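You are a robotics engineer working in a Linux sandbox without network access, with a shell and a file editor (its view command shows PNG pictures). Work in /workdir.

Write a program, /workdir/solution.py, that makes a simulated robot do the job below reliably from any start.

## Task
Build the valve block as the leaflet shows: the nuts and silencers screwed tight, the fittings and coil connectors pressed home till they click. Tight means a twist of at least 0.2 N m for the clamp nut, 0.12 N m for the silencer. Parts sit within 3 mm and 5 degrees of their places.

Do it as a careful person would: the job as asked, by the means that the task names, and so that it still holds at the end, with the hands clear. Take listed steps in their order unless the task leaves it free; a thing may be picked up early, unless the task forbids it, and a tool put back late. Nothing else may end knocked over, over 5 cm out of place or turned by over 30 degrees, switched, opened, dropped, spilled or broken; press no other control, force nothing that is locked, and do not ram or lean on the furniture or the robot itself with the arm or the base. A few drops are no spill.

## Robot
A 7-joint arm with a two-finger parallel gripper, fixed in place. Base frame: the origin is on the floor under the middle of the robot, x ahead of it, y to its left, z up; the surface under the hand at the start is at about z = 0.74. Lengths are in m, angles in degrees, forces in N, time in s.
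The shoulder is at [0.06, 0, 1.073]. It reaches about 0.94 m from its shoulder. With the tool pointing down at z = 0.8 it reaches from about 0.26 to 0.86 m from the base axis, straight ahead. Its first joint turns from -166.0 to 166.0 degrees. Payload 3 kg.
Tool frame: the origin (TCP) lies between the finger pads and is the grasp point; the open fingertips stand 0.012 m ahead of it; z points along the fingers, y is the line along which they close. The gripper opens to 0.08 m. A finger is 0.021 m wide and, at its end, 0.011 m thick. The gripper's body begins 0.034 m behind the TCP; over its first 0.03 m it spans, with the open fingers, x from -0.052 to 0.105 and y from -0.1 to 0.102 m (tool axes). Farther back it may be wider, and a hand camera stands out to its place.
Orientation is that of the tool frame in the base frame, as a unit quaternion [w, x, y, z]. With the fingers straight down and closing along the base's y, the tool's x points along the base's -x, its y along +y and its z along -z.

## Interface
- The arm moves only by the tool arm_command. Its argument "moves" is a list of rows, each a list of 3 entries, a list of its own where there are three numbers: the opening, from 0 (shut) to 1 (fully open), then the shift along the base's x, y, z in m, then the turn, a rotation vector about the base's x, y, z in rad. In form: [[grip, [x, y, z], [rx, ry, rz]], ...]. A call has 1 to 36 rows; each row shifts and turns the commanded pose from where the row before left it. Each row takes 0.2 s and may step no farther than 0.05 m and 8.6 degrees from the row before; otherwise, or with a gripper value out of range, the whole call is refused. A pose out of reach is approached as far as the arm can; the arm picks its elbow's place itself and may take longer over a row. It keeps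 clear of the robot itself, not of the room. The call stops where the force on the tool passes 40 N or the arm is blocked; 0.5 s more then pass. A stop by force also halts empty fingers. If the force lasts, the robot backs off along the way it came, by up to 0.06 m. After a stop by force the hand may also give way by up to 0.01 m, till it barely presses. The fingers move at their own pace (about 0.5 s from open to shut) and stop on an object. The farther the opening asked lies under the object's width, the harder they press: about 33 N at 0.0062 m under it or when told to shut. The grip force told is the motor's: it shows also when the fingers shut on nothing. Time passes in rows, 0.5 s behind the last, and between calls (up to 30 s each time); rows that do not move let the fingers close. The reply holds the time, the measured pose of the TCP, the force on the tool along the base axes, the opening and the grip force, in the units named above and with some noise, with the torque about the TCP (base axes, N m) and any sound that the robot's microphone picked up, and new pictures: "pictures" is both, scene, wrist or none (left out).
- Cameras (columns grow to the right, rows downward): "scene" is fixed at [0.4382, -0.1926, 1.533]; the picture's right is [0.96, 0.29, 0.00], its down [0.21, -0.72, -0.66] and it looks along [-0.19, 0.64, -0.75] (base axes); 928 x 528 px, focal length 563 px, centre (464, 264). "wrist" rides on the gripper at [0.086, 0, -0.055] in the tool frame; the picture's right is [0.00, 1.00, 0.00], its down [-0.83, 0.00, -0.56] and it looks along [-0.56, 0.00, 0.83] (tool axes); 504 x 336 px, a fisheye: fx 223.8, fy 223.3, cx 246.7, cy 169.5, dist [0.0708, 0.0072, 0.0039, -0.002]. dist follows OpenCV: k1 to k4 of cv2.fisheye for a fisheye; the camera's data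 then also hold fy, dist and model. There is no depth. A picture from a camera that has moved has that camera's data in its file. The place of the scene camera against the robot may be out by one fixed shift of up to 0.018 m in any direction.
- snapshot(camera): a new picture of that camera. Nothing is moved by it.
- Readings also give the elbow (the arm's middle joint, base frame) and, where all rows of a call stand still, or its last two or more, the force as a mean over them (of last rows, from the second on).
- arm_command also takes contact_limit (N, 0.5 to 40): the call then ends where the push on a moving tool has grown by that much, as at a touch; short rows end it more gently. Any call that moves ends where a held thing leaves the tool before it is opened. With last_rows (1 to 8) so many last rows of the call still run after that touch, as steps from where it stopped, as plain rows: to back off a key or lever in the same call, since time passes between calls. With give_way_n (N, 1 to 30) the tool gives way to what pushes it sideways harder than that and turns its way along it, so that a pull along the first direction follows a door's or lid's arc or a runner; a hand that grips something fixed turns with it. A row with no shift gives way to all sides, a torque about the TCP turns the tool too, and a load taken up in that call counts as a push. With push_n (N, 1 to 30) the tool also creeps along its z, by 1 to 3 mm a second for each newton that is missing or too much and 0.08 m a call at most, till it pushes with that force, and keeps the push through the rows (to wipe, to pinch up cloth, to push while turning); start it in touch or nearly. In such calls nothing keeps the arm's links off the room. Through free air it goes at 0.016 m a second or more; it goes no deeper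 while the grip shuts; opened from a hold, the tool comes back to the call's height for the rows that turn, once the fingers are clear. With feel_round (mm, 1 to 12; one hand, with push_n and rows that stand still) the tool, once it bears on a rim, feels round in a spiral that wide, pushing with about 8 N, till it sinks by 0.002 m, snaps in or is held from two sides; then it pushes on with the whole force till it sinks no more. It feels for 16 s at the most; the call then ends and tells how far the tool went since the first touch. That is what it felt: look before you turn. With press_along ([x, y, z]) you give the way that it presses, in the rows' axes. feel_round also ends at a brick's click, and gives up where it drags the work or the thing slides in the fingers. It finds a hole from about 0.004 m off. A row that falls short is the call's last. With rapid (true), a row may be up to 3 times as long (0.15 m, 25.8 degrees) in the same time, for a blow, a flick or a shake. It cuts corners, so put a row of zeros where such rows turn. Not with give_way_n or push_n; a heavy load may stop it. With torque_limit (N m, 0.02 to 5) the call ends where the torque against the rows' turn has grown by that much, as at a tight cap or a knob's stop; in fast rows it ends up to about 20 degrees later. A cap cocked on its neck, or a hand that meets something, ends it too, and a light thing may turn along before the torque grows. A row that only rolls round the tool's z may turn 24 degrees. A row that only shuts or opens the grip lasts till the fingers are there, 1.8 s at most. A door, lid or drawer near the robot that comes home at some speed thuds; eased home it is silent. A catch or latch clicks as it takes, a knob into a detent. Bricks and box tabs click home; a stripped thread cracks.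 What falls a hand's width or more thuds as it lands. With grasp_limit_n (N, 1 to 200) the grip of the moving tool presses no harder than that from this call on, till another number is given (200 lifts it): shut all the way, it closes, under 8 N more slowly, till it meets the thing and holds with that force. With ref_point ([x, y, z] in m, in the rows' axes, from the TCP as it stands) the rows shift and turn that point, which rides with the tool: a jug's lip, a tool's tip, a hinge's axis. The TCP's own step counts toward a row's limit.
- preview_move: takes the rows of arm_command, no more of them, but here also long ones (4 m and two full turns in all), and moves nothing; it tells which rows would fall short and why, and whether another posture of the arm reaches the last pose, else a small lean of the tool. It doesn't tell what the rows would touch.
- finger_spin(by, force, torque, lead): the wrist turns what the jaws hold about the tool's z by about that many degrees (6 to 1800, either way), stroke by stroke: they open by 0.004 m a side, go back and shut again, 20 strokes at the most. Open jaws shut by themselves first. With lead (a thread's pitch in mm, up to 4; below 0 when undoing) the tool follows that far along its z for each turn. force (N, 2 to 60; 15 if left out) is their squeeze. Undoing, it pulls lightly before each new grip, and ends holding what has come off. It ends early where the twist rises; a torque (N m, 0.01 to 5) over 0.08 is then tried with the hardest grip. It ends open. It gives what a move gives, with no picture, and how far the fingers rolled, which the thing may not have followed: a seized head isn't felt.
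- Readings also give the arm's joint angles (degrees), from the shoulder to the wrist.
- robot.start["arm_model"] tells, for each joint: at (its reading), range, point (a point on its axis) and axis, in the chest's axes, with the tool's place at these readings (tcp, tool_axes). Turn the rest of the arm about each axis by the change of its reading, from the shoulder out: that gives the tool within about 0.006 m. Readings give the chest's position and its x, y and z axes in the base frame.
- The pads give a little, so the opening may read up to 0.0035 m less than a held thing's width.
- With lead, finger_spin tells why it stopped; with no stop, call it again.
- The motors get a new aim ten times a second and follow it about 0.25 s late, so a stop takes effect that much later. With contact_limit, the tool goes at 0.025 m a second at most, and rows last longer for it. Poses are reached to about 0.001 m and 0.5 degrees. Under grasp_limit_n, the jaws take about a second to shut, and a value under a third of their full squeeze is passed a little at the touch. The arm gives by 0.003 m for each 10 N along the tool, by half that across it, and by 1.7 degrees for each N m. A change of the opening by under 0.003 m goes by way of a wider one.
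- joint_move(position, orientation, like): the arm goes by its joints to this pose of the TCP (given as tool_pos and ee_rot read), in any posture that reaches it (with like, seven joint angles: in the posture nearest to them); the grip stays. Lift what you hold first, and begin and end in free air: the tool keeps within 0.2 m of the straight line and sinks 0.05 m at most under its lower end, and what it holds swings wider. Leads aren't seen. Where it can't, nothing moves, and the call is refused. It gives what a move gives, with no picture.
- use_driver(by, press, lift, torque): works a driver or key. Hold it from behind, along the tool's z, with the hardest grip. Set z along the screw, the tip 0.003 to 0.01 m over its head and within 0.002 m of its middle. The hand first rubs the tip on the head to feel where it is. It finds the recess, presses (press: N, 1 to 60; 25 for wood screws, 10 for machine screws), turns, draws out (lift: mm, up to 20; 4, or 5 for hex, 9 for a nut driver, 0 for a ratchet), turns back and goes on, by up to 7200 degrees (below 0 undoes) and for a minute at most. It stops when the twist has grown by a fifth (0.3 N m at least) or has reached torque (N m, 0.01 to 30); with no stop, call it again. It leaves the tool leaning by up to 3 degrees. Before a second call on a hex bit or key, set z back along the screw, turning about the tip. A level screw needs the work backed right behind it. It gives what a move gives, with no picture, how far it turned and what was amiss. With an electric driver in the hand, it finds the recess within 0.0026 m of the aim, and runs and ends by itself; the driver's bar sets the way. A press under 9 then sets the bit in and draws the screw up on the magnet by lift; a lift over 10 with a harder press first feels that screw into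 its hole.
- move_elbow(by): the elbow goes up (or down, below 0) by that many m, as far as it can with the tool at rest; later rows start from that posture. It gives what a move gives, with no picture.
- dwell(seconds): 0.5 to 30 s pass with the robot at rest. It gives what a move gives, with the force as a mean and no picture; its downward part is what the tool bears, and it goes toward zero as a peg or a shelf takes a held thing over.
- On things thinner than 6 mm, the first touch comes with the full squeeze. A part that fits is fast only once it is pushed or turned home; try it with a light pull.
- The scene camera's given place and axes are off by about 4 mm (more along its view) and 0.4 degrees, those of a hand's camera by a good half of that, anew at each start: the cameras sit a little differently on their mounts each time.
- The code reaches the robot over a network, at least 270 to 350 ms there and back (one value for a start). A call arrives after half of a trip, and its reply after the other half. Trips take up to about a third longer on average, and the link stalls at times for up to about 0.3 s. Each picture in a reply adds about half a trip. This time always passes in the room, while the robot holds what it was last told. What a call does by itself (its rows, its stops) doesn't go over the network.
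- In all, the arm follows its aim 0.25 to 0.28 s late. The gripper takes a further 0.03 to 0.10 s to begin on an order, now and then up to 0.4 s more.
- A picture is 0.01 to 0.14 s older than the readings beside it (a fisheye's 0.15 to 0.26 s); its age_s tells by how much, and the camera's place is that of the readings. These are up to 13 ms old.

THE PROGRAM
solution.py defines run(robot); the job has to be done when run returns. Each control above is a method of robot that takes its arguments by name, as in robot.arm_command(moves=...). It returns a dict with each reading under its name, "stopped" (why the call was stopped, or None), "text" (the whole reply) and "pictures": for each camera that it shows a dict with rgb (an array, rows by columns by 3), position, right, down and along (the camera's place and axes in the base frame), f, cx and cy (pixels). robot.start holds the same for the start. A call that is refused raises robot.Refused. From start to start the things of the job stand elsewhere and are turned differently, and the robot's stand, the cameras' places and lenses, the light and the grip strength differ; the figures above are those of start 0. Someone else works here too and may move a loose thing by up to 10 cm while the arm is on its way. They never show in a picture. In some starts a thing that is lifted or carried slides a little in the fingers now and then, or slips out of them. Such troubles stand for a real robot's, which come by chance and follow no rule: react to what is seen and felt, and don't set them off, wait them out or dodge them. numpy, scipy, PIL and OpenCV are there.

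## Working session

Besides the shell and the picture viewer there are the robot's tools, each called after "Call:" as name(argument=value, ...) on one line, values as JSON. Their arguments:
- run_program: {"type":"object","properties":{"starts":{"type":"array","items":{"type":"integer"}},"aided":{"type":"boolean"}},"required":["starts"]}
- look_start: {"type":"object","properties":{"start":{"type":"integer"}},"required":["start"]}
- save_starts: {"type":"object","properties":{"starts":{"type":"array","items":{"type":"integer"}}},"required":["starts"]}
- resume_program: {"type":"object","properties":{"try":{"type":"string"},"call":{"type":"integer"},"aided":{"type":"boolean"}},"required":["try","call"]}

Start 0 reads:
t: 0.0
tool_pos: [0.1636, 0.3391, 1.0433]
ee_rot: [0.0, 0.0, 1.0, 0.0]
force: [-0.3, -1.3, -0.1]
torque: [0.0, -0.04, -0.04]
width: 0.08
grasp_force: 0.1
joint angles: [72.6, -33.0, 0.4, 154.9, 0.3, 58.2, 72.8]
elbow: [0.0282, -0.0974, 1.3828]
chest position: [0.0002, -0.0001, 1.073]
chest axes: [[1.0, -0.0002, 0.0], [0.0002, 1.0, 0.0], [0.0, 0.0, 1.0]]
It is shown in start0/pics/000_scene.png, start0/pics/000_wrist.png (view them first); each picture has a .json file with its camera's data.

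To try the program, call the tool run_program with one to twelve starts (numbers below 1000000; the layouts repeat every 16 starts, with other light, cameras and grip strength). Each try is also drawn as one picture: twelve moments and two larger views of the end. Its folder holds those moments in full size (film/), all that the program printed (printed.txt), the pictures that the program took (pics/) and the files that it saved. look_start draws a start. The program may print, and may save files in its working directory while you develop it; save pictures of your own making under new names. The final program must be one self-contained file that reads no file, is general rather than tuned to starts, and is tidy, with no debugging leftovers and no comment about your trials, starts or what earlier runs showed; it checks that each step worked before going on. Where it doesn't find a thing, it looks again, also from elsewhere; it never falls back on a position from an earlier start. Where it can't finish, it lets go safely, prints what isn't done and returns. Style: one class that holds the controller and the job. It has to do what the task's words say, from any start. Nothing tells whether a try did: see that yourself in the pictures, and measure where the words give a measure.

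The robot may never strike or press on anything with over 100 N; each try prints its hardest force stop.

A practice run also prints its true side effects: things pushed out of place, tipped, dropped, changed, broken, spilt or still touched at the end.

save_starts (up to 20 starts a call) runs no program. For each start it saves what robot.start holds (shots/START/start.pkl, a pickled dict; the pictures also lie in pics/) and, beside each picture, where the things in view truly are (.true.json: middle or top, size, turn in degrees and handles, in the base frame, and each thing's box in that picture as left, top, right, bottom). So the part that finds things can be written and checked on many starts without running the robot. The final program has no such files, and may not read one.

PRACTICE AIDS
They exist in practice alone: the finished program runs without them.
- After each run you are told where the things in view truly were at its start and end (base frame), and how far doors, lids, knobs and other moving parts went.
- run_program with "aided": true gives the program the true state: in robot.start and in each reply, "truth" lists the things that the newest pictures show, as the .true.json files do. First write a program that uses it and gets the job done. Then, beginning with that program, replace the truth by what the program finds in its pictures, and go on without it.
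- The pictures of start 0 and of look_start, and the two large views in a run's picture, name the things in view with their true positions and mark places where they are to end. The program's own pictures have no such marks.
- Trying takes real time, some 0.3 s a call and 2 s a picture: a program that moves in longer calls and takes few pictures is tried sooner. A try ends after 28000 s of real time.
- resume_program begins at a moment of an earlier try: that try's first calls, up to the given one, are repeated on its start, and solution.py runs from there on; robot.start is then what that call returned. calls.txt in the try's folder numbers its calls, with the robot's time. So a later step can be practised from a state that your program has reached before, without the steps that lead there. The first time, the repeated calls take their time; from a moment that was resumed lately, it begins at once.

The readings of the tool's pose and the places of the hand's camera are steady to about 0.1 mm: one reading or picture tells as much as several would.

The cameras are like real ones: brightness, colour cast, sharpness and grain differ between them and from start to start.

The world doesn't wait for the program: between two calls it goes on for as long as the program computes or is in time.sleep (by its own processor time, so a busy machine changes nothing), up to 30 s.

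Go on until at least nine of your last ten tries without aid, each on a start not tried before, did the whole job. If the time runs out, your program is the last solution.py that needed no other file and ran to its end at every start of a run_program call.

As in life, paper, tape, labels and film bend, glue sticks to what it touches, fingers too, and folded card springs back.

```bash
cd /workdir; ls -laR . | head -50; cat start0/pics/*.json; nproc; free -g; python3 -c "import cv2, numpy, scipy; print(cv2.__version__, numpy.__version__, scipy.__version__)"; pip list 2>/dev/null
```

```text
.:
total 16
drwxr-xr-x  4 agent agent 4096 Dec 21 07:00 .
drwxr-xr-x 22 root  root  4096 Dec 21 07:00 ..
drwxr-xr-x  2 agent agent 4096 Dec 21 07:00 pics
drwxr-xr-x  3 agent agent 4096 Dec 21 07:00 start0

./pics:
total 8
drwxr-xr-x 2 agent agent 4096 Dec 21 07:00 .
drwxr-xr-x 4 agent agent 4096 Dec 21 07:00 ..

./start0:
total 12
drwxr-xr-x 3 agent agent 4096 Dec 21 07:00 .
drwxr-xr-x 4 agent agent 4096 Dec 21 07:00 ..
drwxr-xr-x 2 agent agent 4096 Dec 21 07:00 pics

./start0/pics:
total 876
drwxr-xr-x 2 agent agent   4096 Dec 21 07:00 .
drwxr-xr-x 3 agent agent   4096 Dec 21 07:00 ..
-rw-r--r-- 1 agent agent    197 Jan  1  1970 000_scene.json
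-rw-r--r-- 1 agent agent 617685 Jan  1  1970 000_scene.png
-rw-r--r-- 1 agent agent    266 Jan  1  1970 000_wrist.json
-rw-r--r-- 1 agent agent 260536 Jan  1  1970 000_wrist.png
{"position": [0.4382, -0.1926, 1.533], "right": [0.9583, 0.2856, 0.0], "down": [0.2135, -0.7163, -0.6643], "along": [-0.1897, 0.6366, -0.7475], "f": 563.3, "cx": 464.0, "cy": 264.0, "age_s": 0.101}{"position": [0.078, 0.3389, 1.0983], "right": [0.0009, 1.0, 0.0006], "down": [0.8278, -0.001, 0.5609], "along": [0.5609, -0.0, -0.8278], "f": 223.8, "cx": 246.7, "cy": 169.5, "fy": 223.3, "dist": [0.0708, 0.0072, 0.0039, -0.002], "model": "fisheye", "age_s": 0.197}2
               total        used        free      shared  buff/cache   available
Mem:               3           0           3           0           0           3
Swap:              0           0           0
4.12.0 2.3.5 1.16.1
```

View /workdir/start0/pics/000_scene.png

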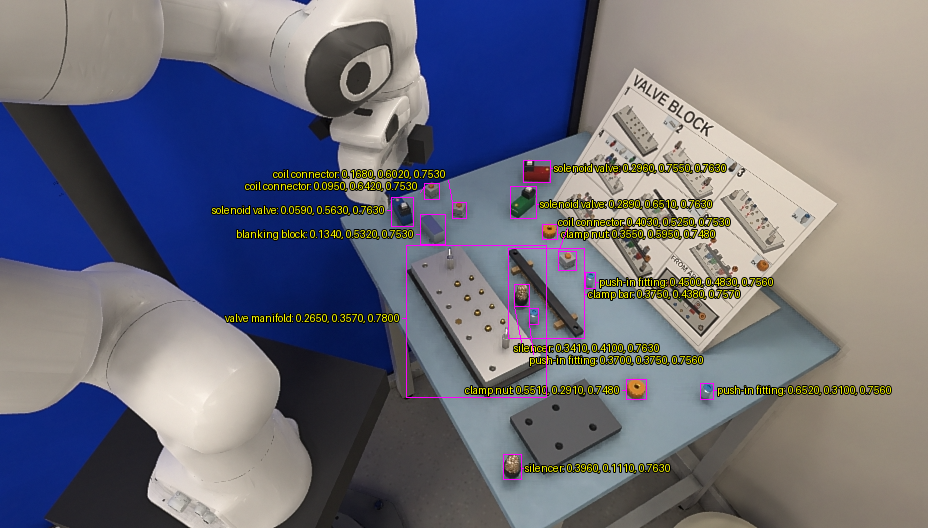

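View /workdir/start0/pics/000_wrist.png

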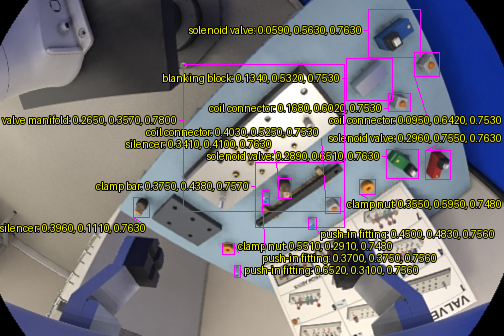

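Call:
save_starts(starts=[0,1,2,3,4,5,6,7,8,9,10,11,12,13,14,15])

```text
shots/0: start.pkl, pics/000_scene.true.json, pics/000_wrist.true.json
shots/1: start.pkl, pics/000_scene.true.json, pics/000_wrist.true.json
shots/2: start.pkl, pics/000_scene.true.json, pics/000_wrist.true.json
shots/3: start.pkl, pics/000_scene.true.json, pics/000_wrist.true.json
shots/4: start.pkl, pics/000_scene.true.json, pics/000_wrist.true.json
shots/5: start.pkl, pics/000_scene.true.json, pics/000_wrist.true.json
shots/6: start.pkl, pics/000_scene.true.json, pics/000_wrist.true.json
shots/7: start.pkl, pics/000_scene.true.json, pics/000_wrist.true.json
shots/8: start.pkl, pics/000_scene.true.json, pics/000_wrist.true.json
shots/9: start.pkl, pics/000_scene.true.json, pics/000_wrist.true.json
shots/10: start.pkl, pics/000_scene.true.json, pics/000_wrist.true.json
shots/11: start.pkl, pics/000_scene.true.json, pics/000_wrist.true.json
shots/12: start.pkl, pics/000_scene.true.json, pics/000_wrist.true.json
shots/13: start.pkl, pics/000_scene.true.json, pics/000_wrist.true.json
shots/14: start.pkl, pics/000_scene.true.json, pics/000_wrist.true.json
shots/15: start.pkl, pics/000_scene.true.json, pics/000_wrist.true.json
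```

```bash
cd /workdir; ls -R shots | head -40; cat shots/0/pics/*scene*true.json
```

```text
shots:
0
1
10
11
12
13
14
15
2
3
4
5
6
7
8
9

shots/0:
pics
start.pkl

shots/0/pics:
000_scene.json
000_scene.png
000_scene.true.json
000_wrist.json
000_wrist.png
000_wrist.true.json

shots/1:
pics
start.pkl

shots/1/pics:
000_scene.json
000_scene.png
000_scene.true.json
000_wrist.json
000_wrist.png
{"time_s": 0.0, "things": [{"name": "solenoid valve", "centre": [0.059, 0.563, 0.763], "size": [0.022, 0.056, 0.047], "yaw": -137.0, "tilt": 0, "foot_top_z": [0.74, 0.787], "box": [391, 197, 413, 226]}, {"name": "solenoid valve", "centre": [0.289, 0.651, 0.763], "size": [0.022, 0.056, 0.047], "yaw": -25.0, "tilt": 0, "foot_top_z": [0.74, 0.787], "box": [510, 186, 536, 218]}, {"name": "blanking block", "centre": [0.134, 0.532, 0.753], "size": [0.022, 0.056, 0.026], "yaw": 48.0, "tilt": 0, "foot_top_z": [0.74, 0.766], "box": [420, 214, 445, 244]}, {"name": "solenoid valve", "centre": [0.296, 0.755, 0.763], "size": [0.022, 0.056, 0.047], "yaw": 102.0, "tilt": 0, "foot_top_z": [0.74, 0.787], "box": [523, 160, 550, 182]}, {"name": "clamp bar", "centre": [0.375, 0.438, 0.757], "size": [0.216, 0.016, 0.01], "yaw": -45.0, "tilt": 0, "foot_top_z": [0.752, 0.762], "box": [508, 248, 584, 338]}, {"name": "clamp nut", "centre": [0.355, 0.595, 0.748], "size": [0.028, 0.028, 0.016], "yaw": -15.0, "tilt": 0, "foot_top_z": [0.74, 0.756], "box": [542, 224, 557, 239]}, {"name": "clamp nut", "centre": [0.551, 0.291, 0.748], "size": [0.028, 0.028, 0.016], "yaw": 16.0, "tilt": 0, "foot_top_z": [0.74, 0.756], "box": [626, 379, 646, 399]}, {"name": "silencer", "centre": [0.341, 0.41, 0.763], "size": [0.025, 0.025, 0.047], "yaw": 138.0, "tilt": 0, "foot_top_z": [0.74, 0.787], "box": [514, 284, 529, 306]},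 {"name": "silencer", "centre": [0.396, 0.111, 0.763], "size": [0.025, 0.025, 0.047], "yaw": -16.0, "tilt": 0, "foot_top_z": [0.74, 0.787], "box": [503, 454, 521, 479]}, {"name": "push-in fitting", "centre": [0.37, 0.375, 0.756], "size": [0.014, 0.014, 0.032], "yaw": 2.0, "tilt": 0, "foot_top_z": [0.74, 0.772], "box": [529, 308, 538, 324]}, {"name": "push-in fitting", "centre": [0.45, 0.483, 0.756], "size": [0.014, 0.014, 0.032], "yaw": 162.0, "tilt": 0, "foot_top_z": [0.74, 0.772], "box": [585, 272, 595, 288]}, {"name": "push-in fitting", "centre": [0.652, 0.31, 0.756], "size": [0.014, 0.014, 0.032], "yaw": -89.0, "tilt": 0, "foot_top_z": [0.74, 0.772], "box": [700, 383, 713, 399]}, {"name": "coil connector", "centre": [0.168, 0.602, 0.753], "size": [0.022, 0.022, 0.027], "yaw": 86.0, "tilt": 0, "foot_top_z": [0.74, 0.767], "box": [452, 202, 466, 218]}, {"name": "coil connector", "centre": [0.403, 0.525, 0.753], "size": [0.022, 0.022, 0.027], "yaw": 136.0, "tilt": 0, "foot_top_z": [0.74, 0.767], "box": [558, 251, 576, 270]}, {"name": "coil connector", "centre": [0.095, 0.642, 0.753], "size": [0.022, 0.022, 0.027], "yaw": -123.0, "tilt": 0, "foot_top_z": [0.74, 0.767], "box": [424, 183, 439, 199]}, {"name": "valve manifold", "centre": [0.265, 0.357, 0.78], "size": [0.296, 0.114, 0.081], "yaw": -45.0, "tilt": 0, "foot_top_z": [0.74, 0.821], "box": [406, 245, 546, 397]}]}
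```

```bash
cd /workdir; cat > m.py <<'E'
import cv2,numpy as np
for k in range(4):
    ims=[cv2.imread(f'shots/{i}/pics/000_scene.png') for i in range(4*k,4*k+4)]
    cv2.imwrite(f'pics/scenes{k}.png',np.vstack([np.hstack(ims[:2]),np.hstack(ims[2:])]))
ims=[cv2.imread(f'shots/{i}/pics/000_wrist.png') for i in range(16)]
cv2.imwrite('pics/wrists.png',np.vstack([np.hstack(ims[4*k:4*k+4]) for k in range(4)]))
im=cv2.imread('shots/0/pics/000_scene.png')
cv2.imwrite('pics/z.png',cv2.resize(im[50:370,530:860],None,fx=4,fy=4,interpolation=cv2.INTER_CUBIC))
cv2.imwrite('pics/z2.png',cv2.resize(im[150:500,370:730],None,fx=4,fy=4,interpolation=cv2.INTER_CUBIC))
import pickle
s=pickle.load(open('shots/0/start.pkl','rb'))
for k,v in s.items():
    if k=='pictures':
        for c,p in v.items(): print(c,{a:(b if a!='rgb' else b.shape) for a,b in p.items()})
    else: print(k,v)
E
python3 m.py
```

```text
stopped None
text t: 0.0
tool_pos: [0.1636, 0.3391, 1.0433]
ee_rot: [0.0, 0.0, 1.0, 0.0]
force: [-0.3, -1.3, -0.1]
torque: [0.0, -0.04, -0.04]
width: 0.08
grasp_force: 0.1
joint angles: [72.6, -33.0, 0.4, 154.9, 0.3, 58.2, 72.8]
elbow: [0.0282, -0.0974, 1.3828]
chest position: [0.0002, -0.0001, 1.073]
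chest axes: [[1.0, -0.0002, 0.0], [0.0002, 1.0, 0.0], [0.0, 0.0, 1.0]]
t 0.0
tool_pos [0.1636, 0.3391, 1.0433]
ee_rot [0.0, 0.0, 1.0, 0.0]
force [-0.3, -1.3, -0.1]
torque [0.0, -0.04, -0.04]
width 0.08
grasp_force 0.1
joint angles [72.6, -33.0, 0.4, 154.9, 0.3, 58.2, 72.8]
elbow [0.0282, -0.0974, 1.3828]
chest position [0.0002, -0.0001, 1.073]
chest axes [[1.0, -0.0002, 0.0], [0.0002, 1.0, 0.0], [0.0, 0.0, 1.0]]
scene {'position': array([ 0.4382, -0.1926,  1.533 ]), 'right': array([0.9583, 0.2856, 0.    ]), 'down': array([ 0.2135, -0.7163, -0.6643]), 'along': array([-0.1897,  0.6366, -0.7475]), 'f': 563.3, 'cx': 464.0, 'cy': 264.0, 'age_s': 0.101, 'rgb': (528, 928, 3)}
wrist {'position': array([0.078 , 0.3389, 1.0983]), 'right': array([9.e-04, 1.e+00, 6.e-04]), 'down': array([ 0.8278, -0.001 ,  0.5609]), 'along': array([ 0.5609, -0.    , -0.8278]), 'f': 223.8, 'cx': 246.7, 'cy': 169.5, 'fy': 223.3, 'dist': array([ 0.0708,  0.0072,  0.0039, -0.002 ]), 'model': 'fisheye', 'age_s': 0.197, 'rgb': (336, 504, 3)}
arm_model {'at': [72.64, -33.02, 0.35, 154.86, 0.25, 58.16, 72.81], 'range': [[-164.0, 164.0], [-99.0, 99.0], [-164.0, 164.0], [6.0, 174.0], [-164.0, 164.0], [-33.0, 179.0], [-209.0, 119.0]], 'point': [[0.06, 0.0, 0.0], [0.06, 0.0, 0.0], [0.0086, -0.1644, 0.265], [0.0288, -0.0982, 0.3099], [0.1377, 0.2551, 0.1774], [0.1377, 0.2551, 0.1774], [0.1637, 0.3392, 0.0704]], 'axis': [[0.0, 0.0, 1.0], [-0.9544, 0.2984, 0.0], [-0.1626, -0.5201, 0.8385], [-0.956, 0.2934, -0.0034], [0.251, 0.8116, -0.5276], [-0.9553, 0.2957, 0.0004], [-0.0004, 0.0, -1.0]], 'slides': [False, False, False, False, False, False, False], 'tcp': [0.1636, 0.3392, -0.0296], 'tool_axes': [[-1.0, 0.0001, 0.0004], [0.0001, 1.0, 0.0], [-0.0004, 0.0, -1.0]]}
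```

View /workdir/pics/z.png

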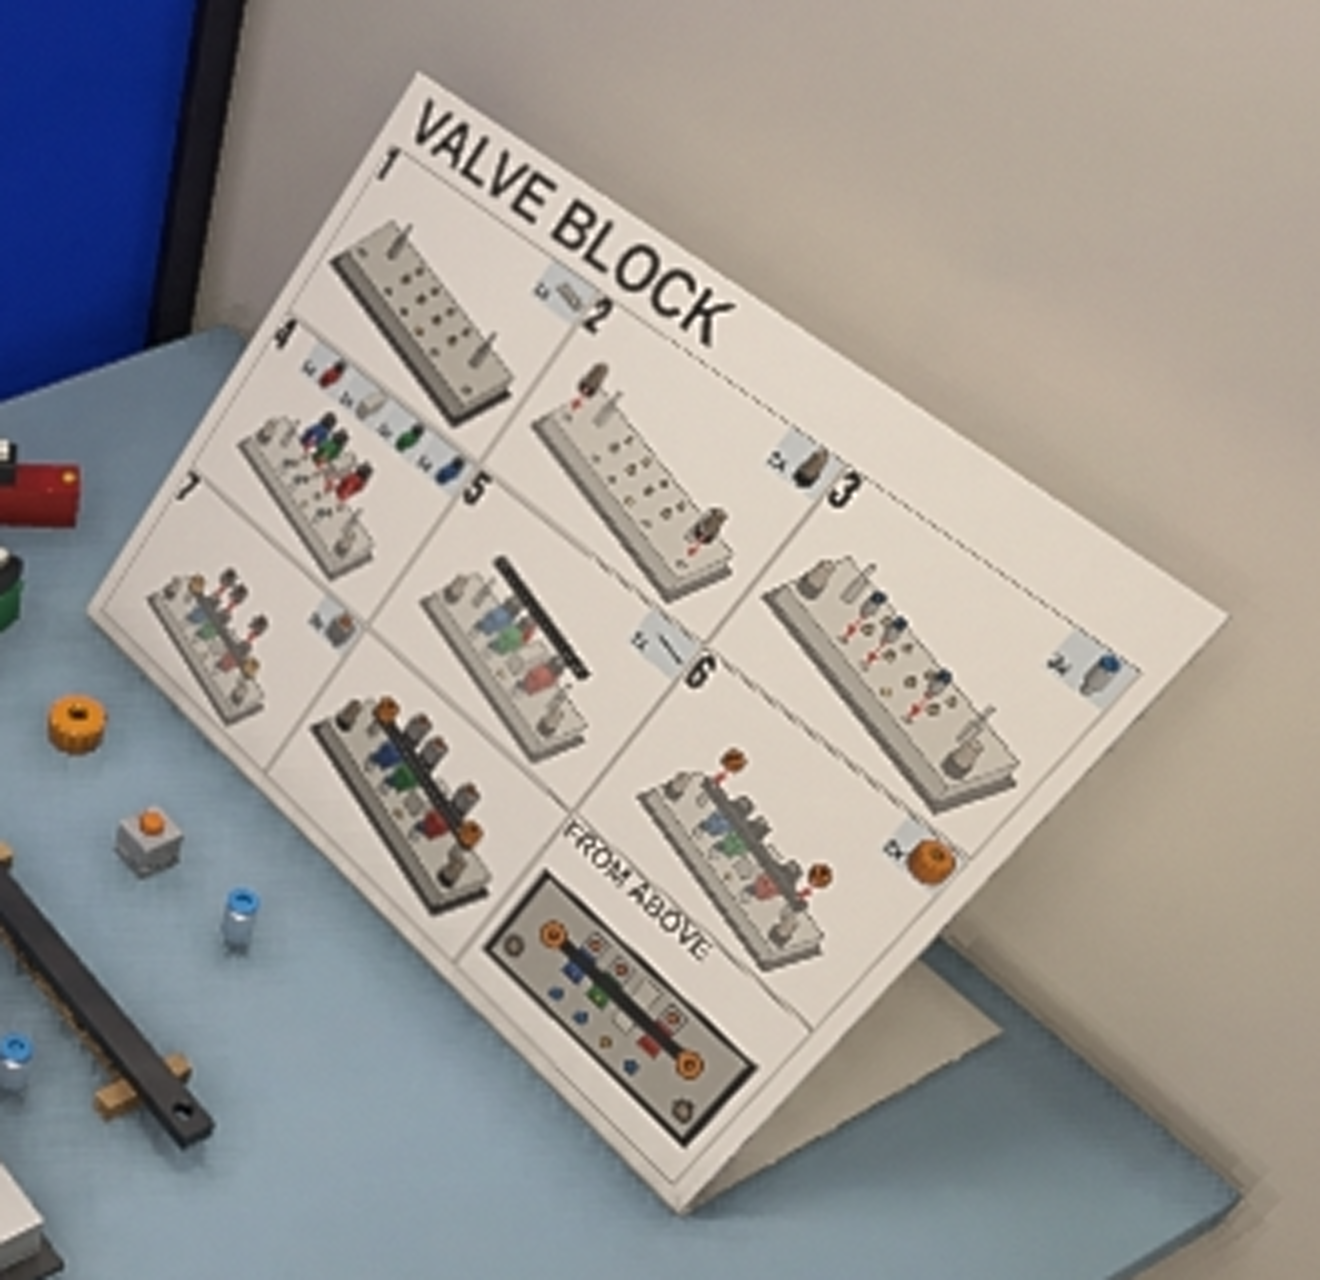

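View /workdir/pics/z2.png

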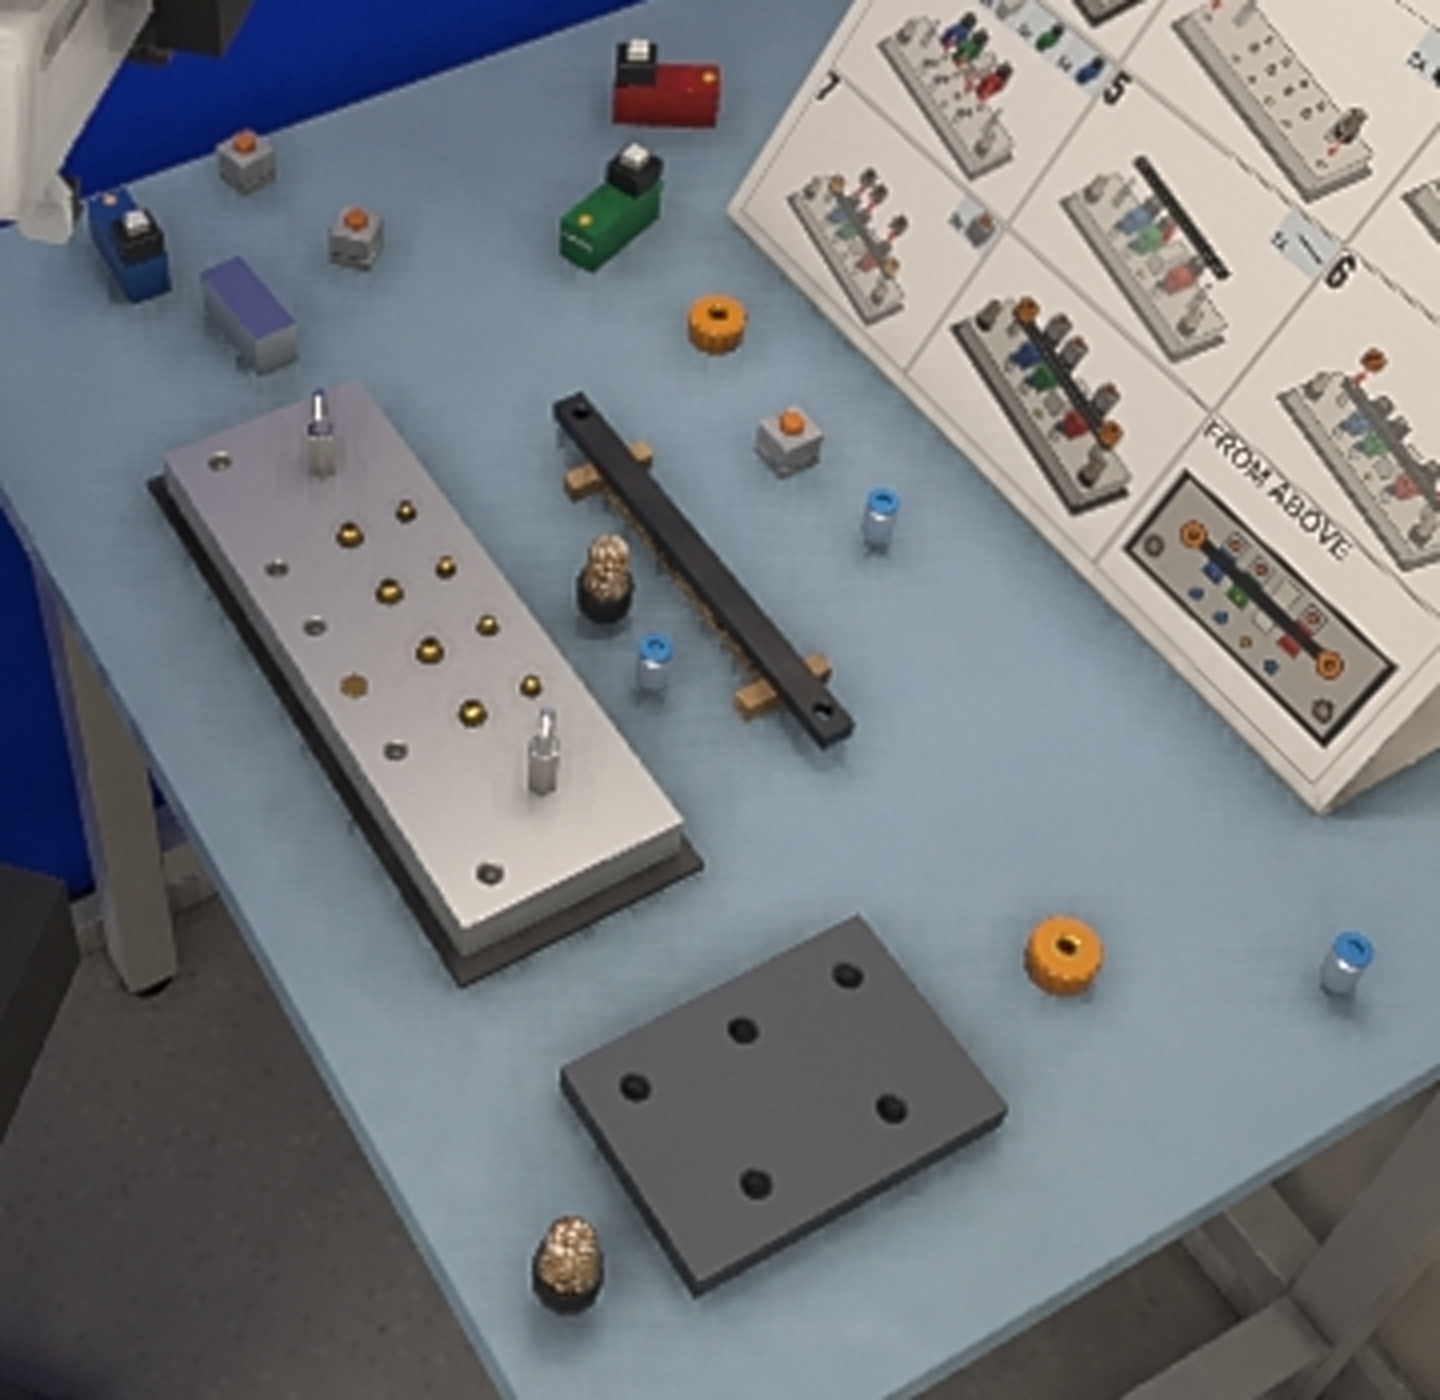

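View /workdir/pics/scenes0.png

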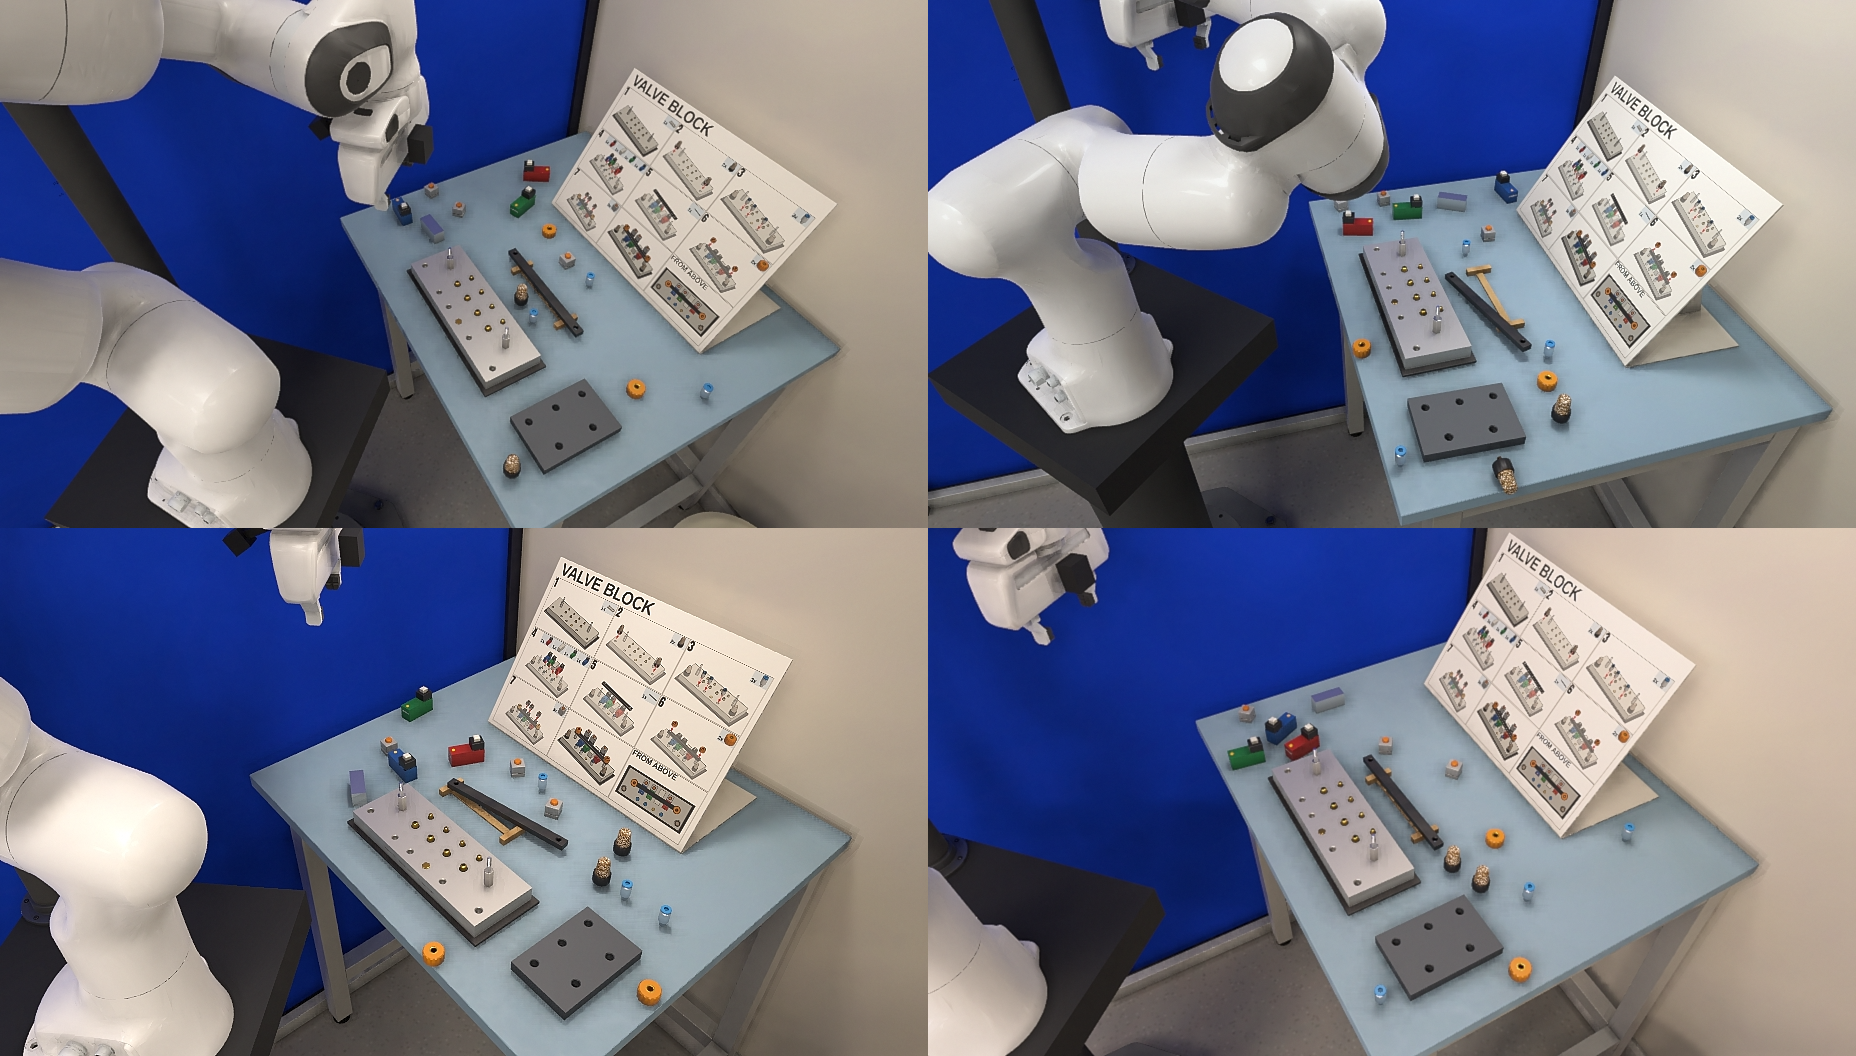

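View /workdir/pics/scenes1.png

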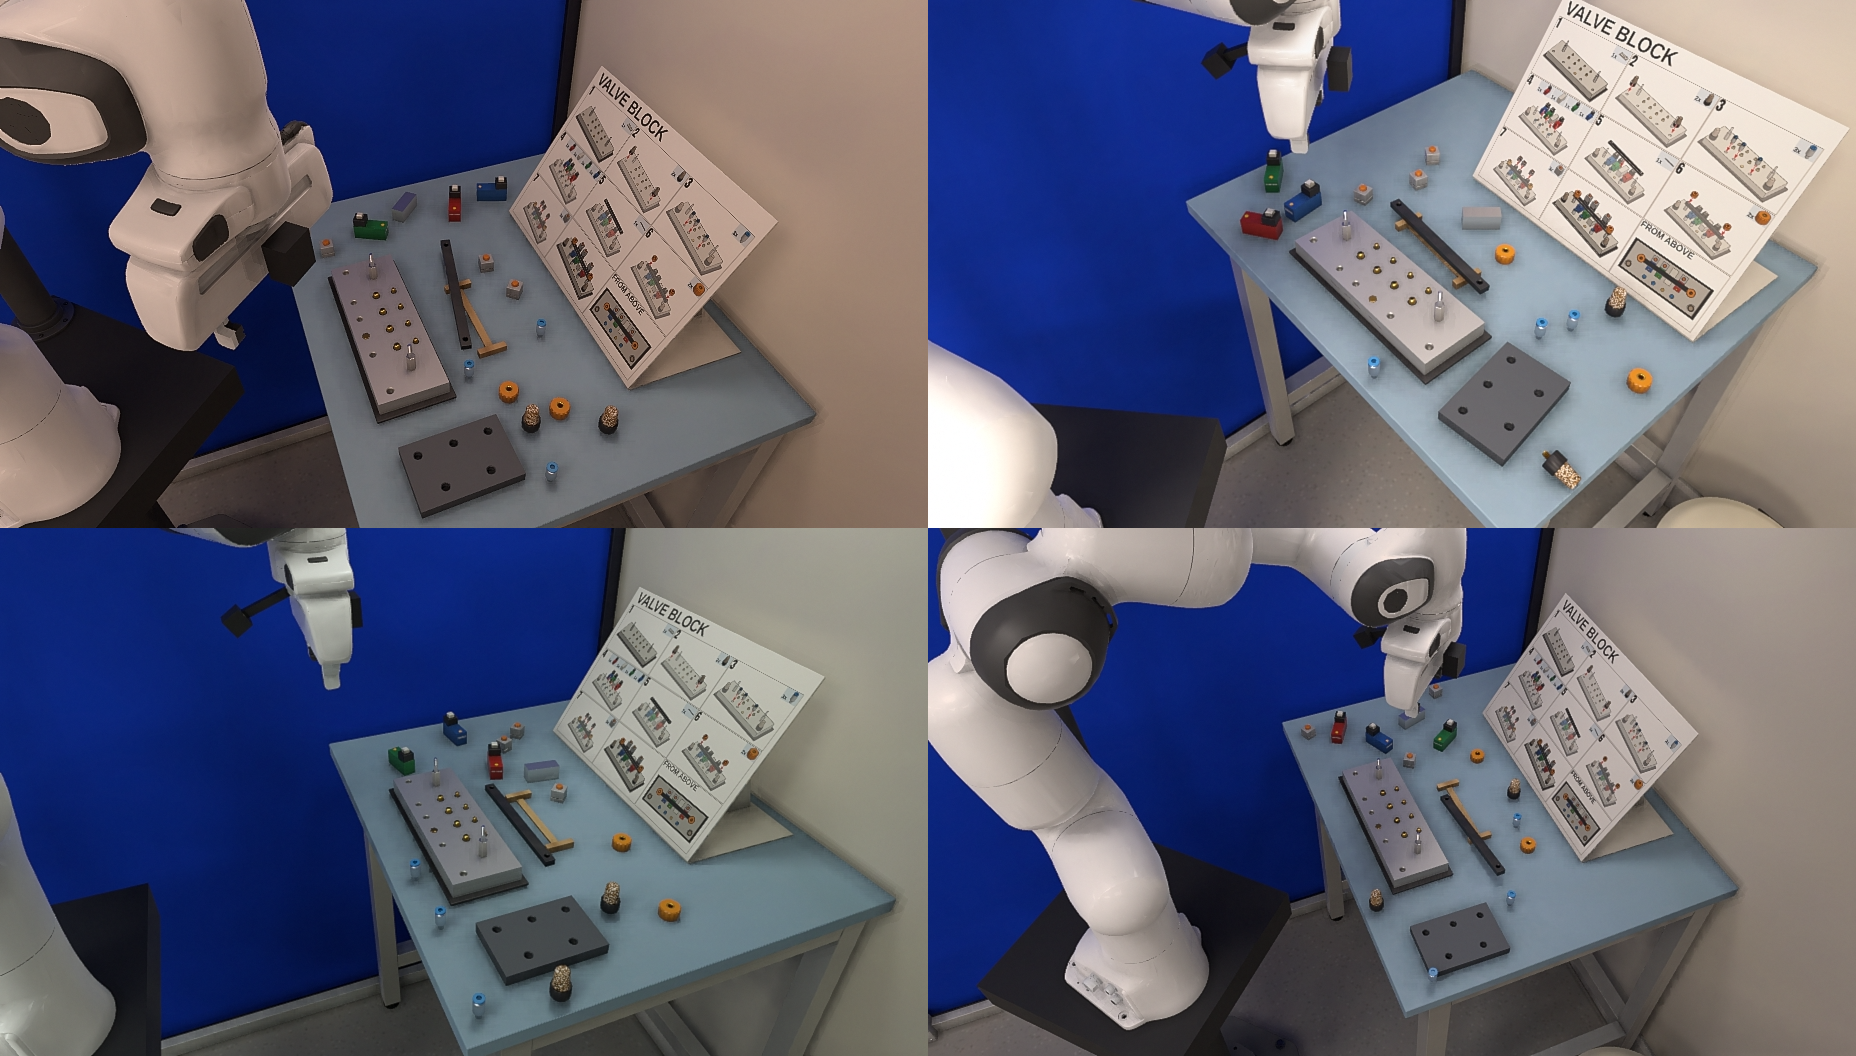

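View /workdir/pics/scenes2.png

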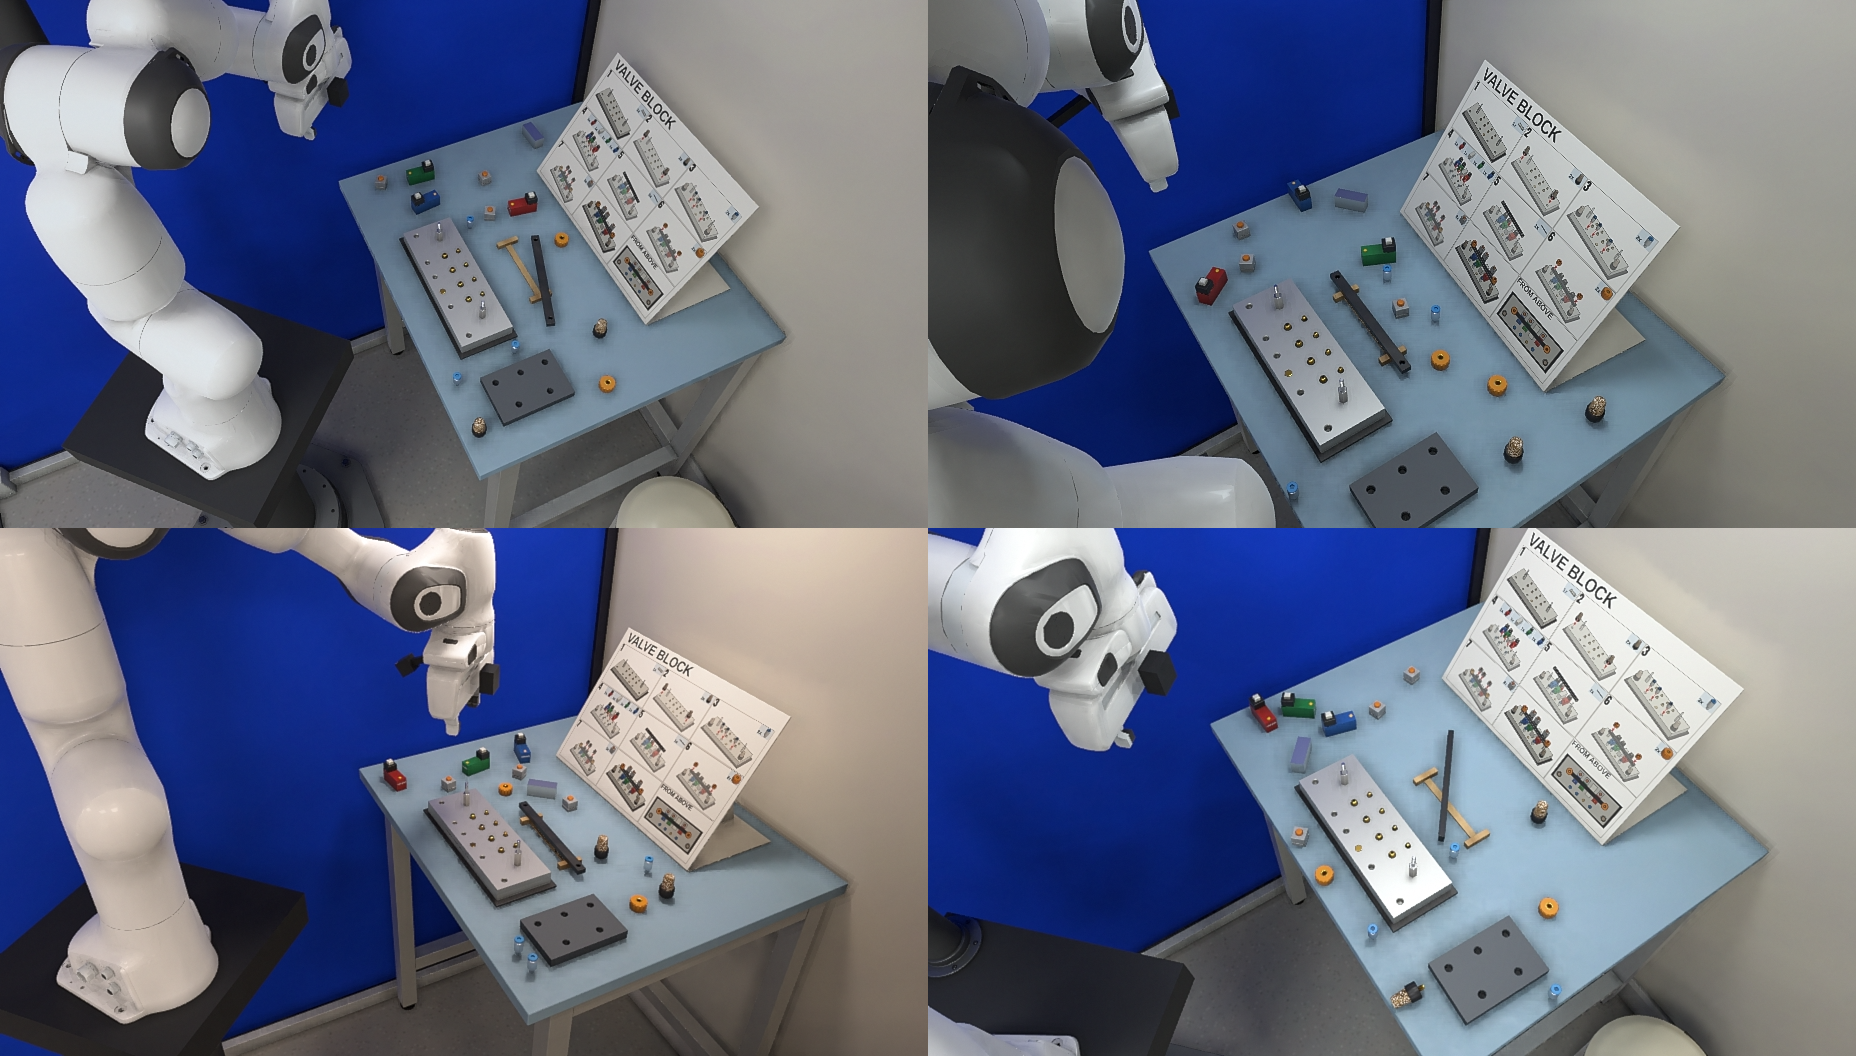

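View /workdir/pics/scenes3.png

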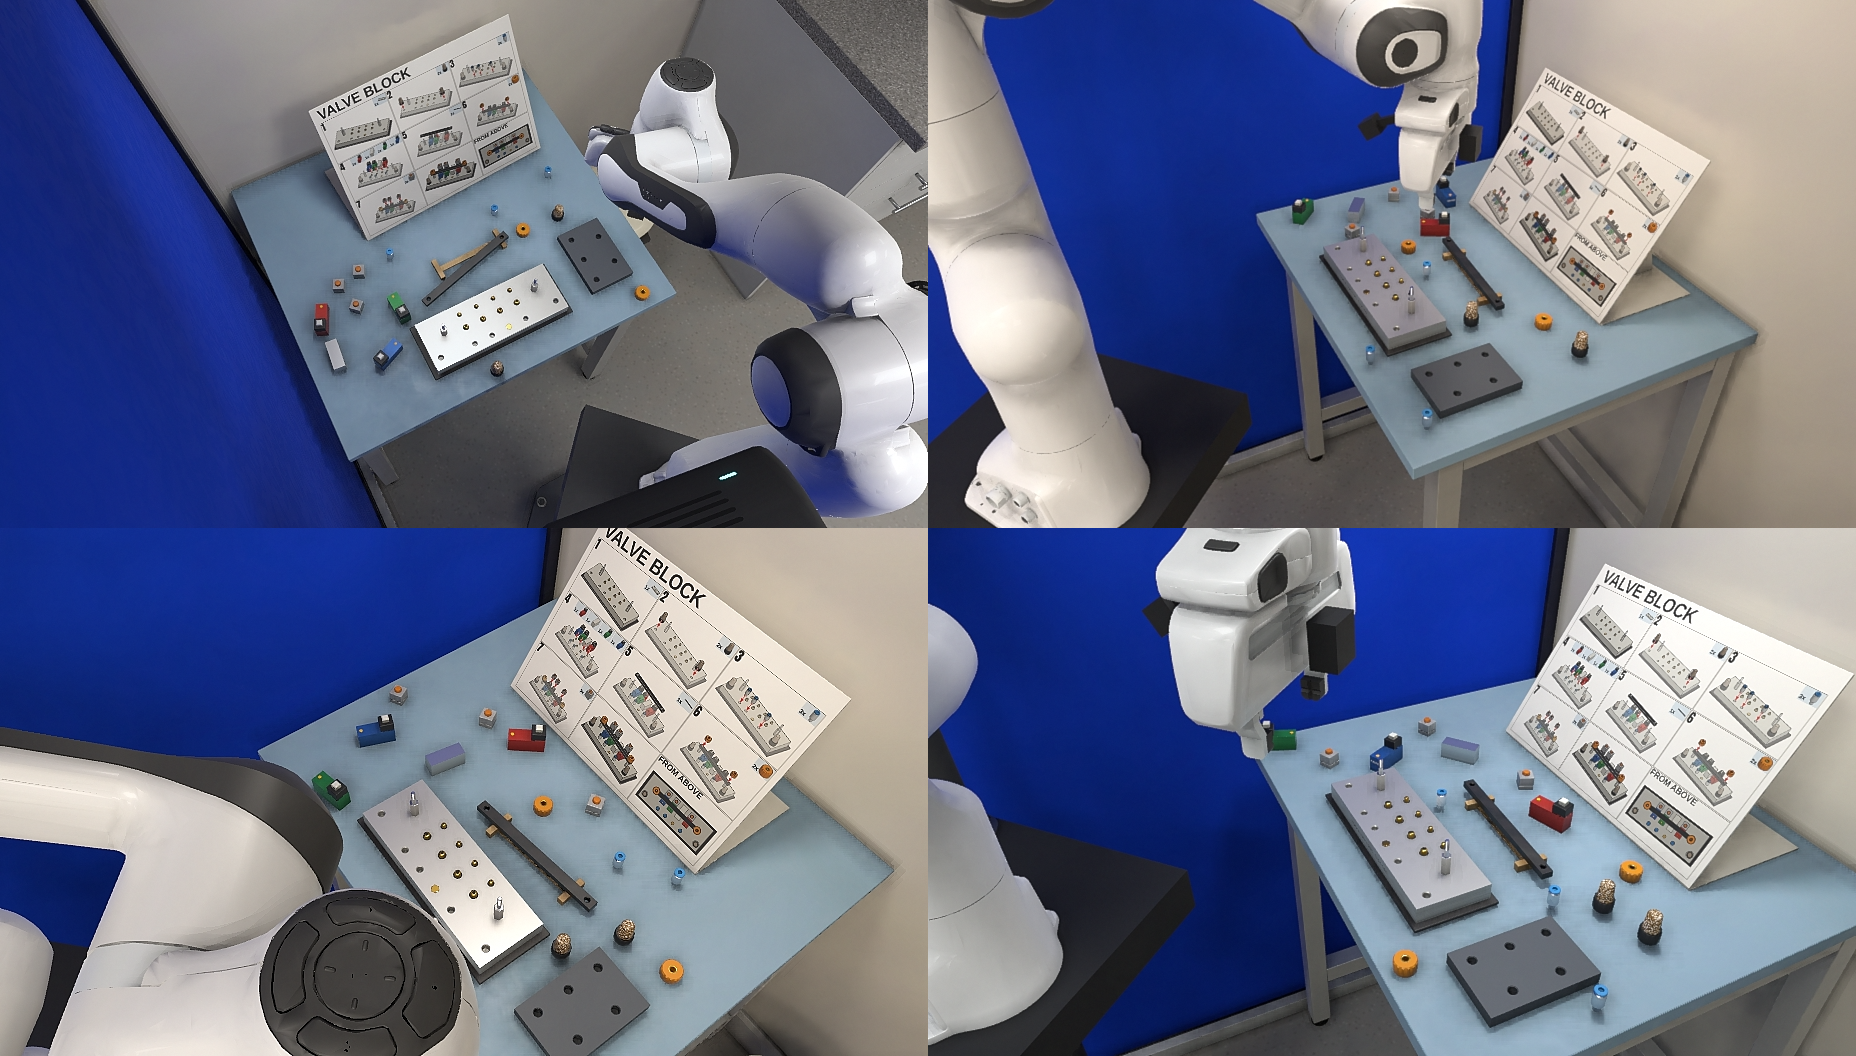

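```bash
cd /workdir; cat > m.py <<'E'
import json,pickle,numpy as np
for i in range(16):
    s=pickle.load(open(f'shots/{i}/start.pkl','rb'))
    T=json.load(open(f'shots/{i}/pics/000_scene.true.json'))['things']
    m=[t for t in T if t['name']=='valve manifold'][0]
    print(i,len(T),'tool',s['tool_pos'],s['ee_rot'],'man',m['centre'],m['yaw'],m['size'],'sh',s['chest position'], s['arm_model']['point'][0])
    for t in T:
        if t['tilt']>1 or (t['name']=='clamp bar') or abs(t['foot_top_z'][0]-m['foot_top_z'][0])>0.002: print('     ',t['name'],t['centre'],t['size'],t['yaw'],t['tilt'],t['foot_top_z'], {k:v for k,v in t.items() if k not in('name','centre','size','yaw','tilt','foot_top_z','box')})
E
python3 m.py
```

```text
0 16 tool [0.1636, 0.3391, 1.0433] [0.0, 0.0, 1.0, 0.0] man [0.265, 0.357, 0.78] -45.0 [0.296, 0.114, 0.081] sh [0.0002, -0.0001, 1.073] [0.06, 0.0, 0.0]
      clamp bar [0.375, 0.438, 0.757] [0.216, 0.016, 0.01] -45.0 0 [0.752, 0.762] {}Traceback (most recent call last):
  File "/workdir/m.py", line 5, in <module>
    m=[t for t in T if t['name']=='valve manifold'][0]
      ~~~~~~~~~~~~~~~~~~~~~~~~~~~~~~~~~~~~~~~~~~~~~^^^
IndexError: list index out of range
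```

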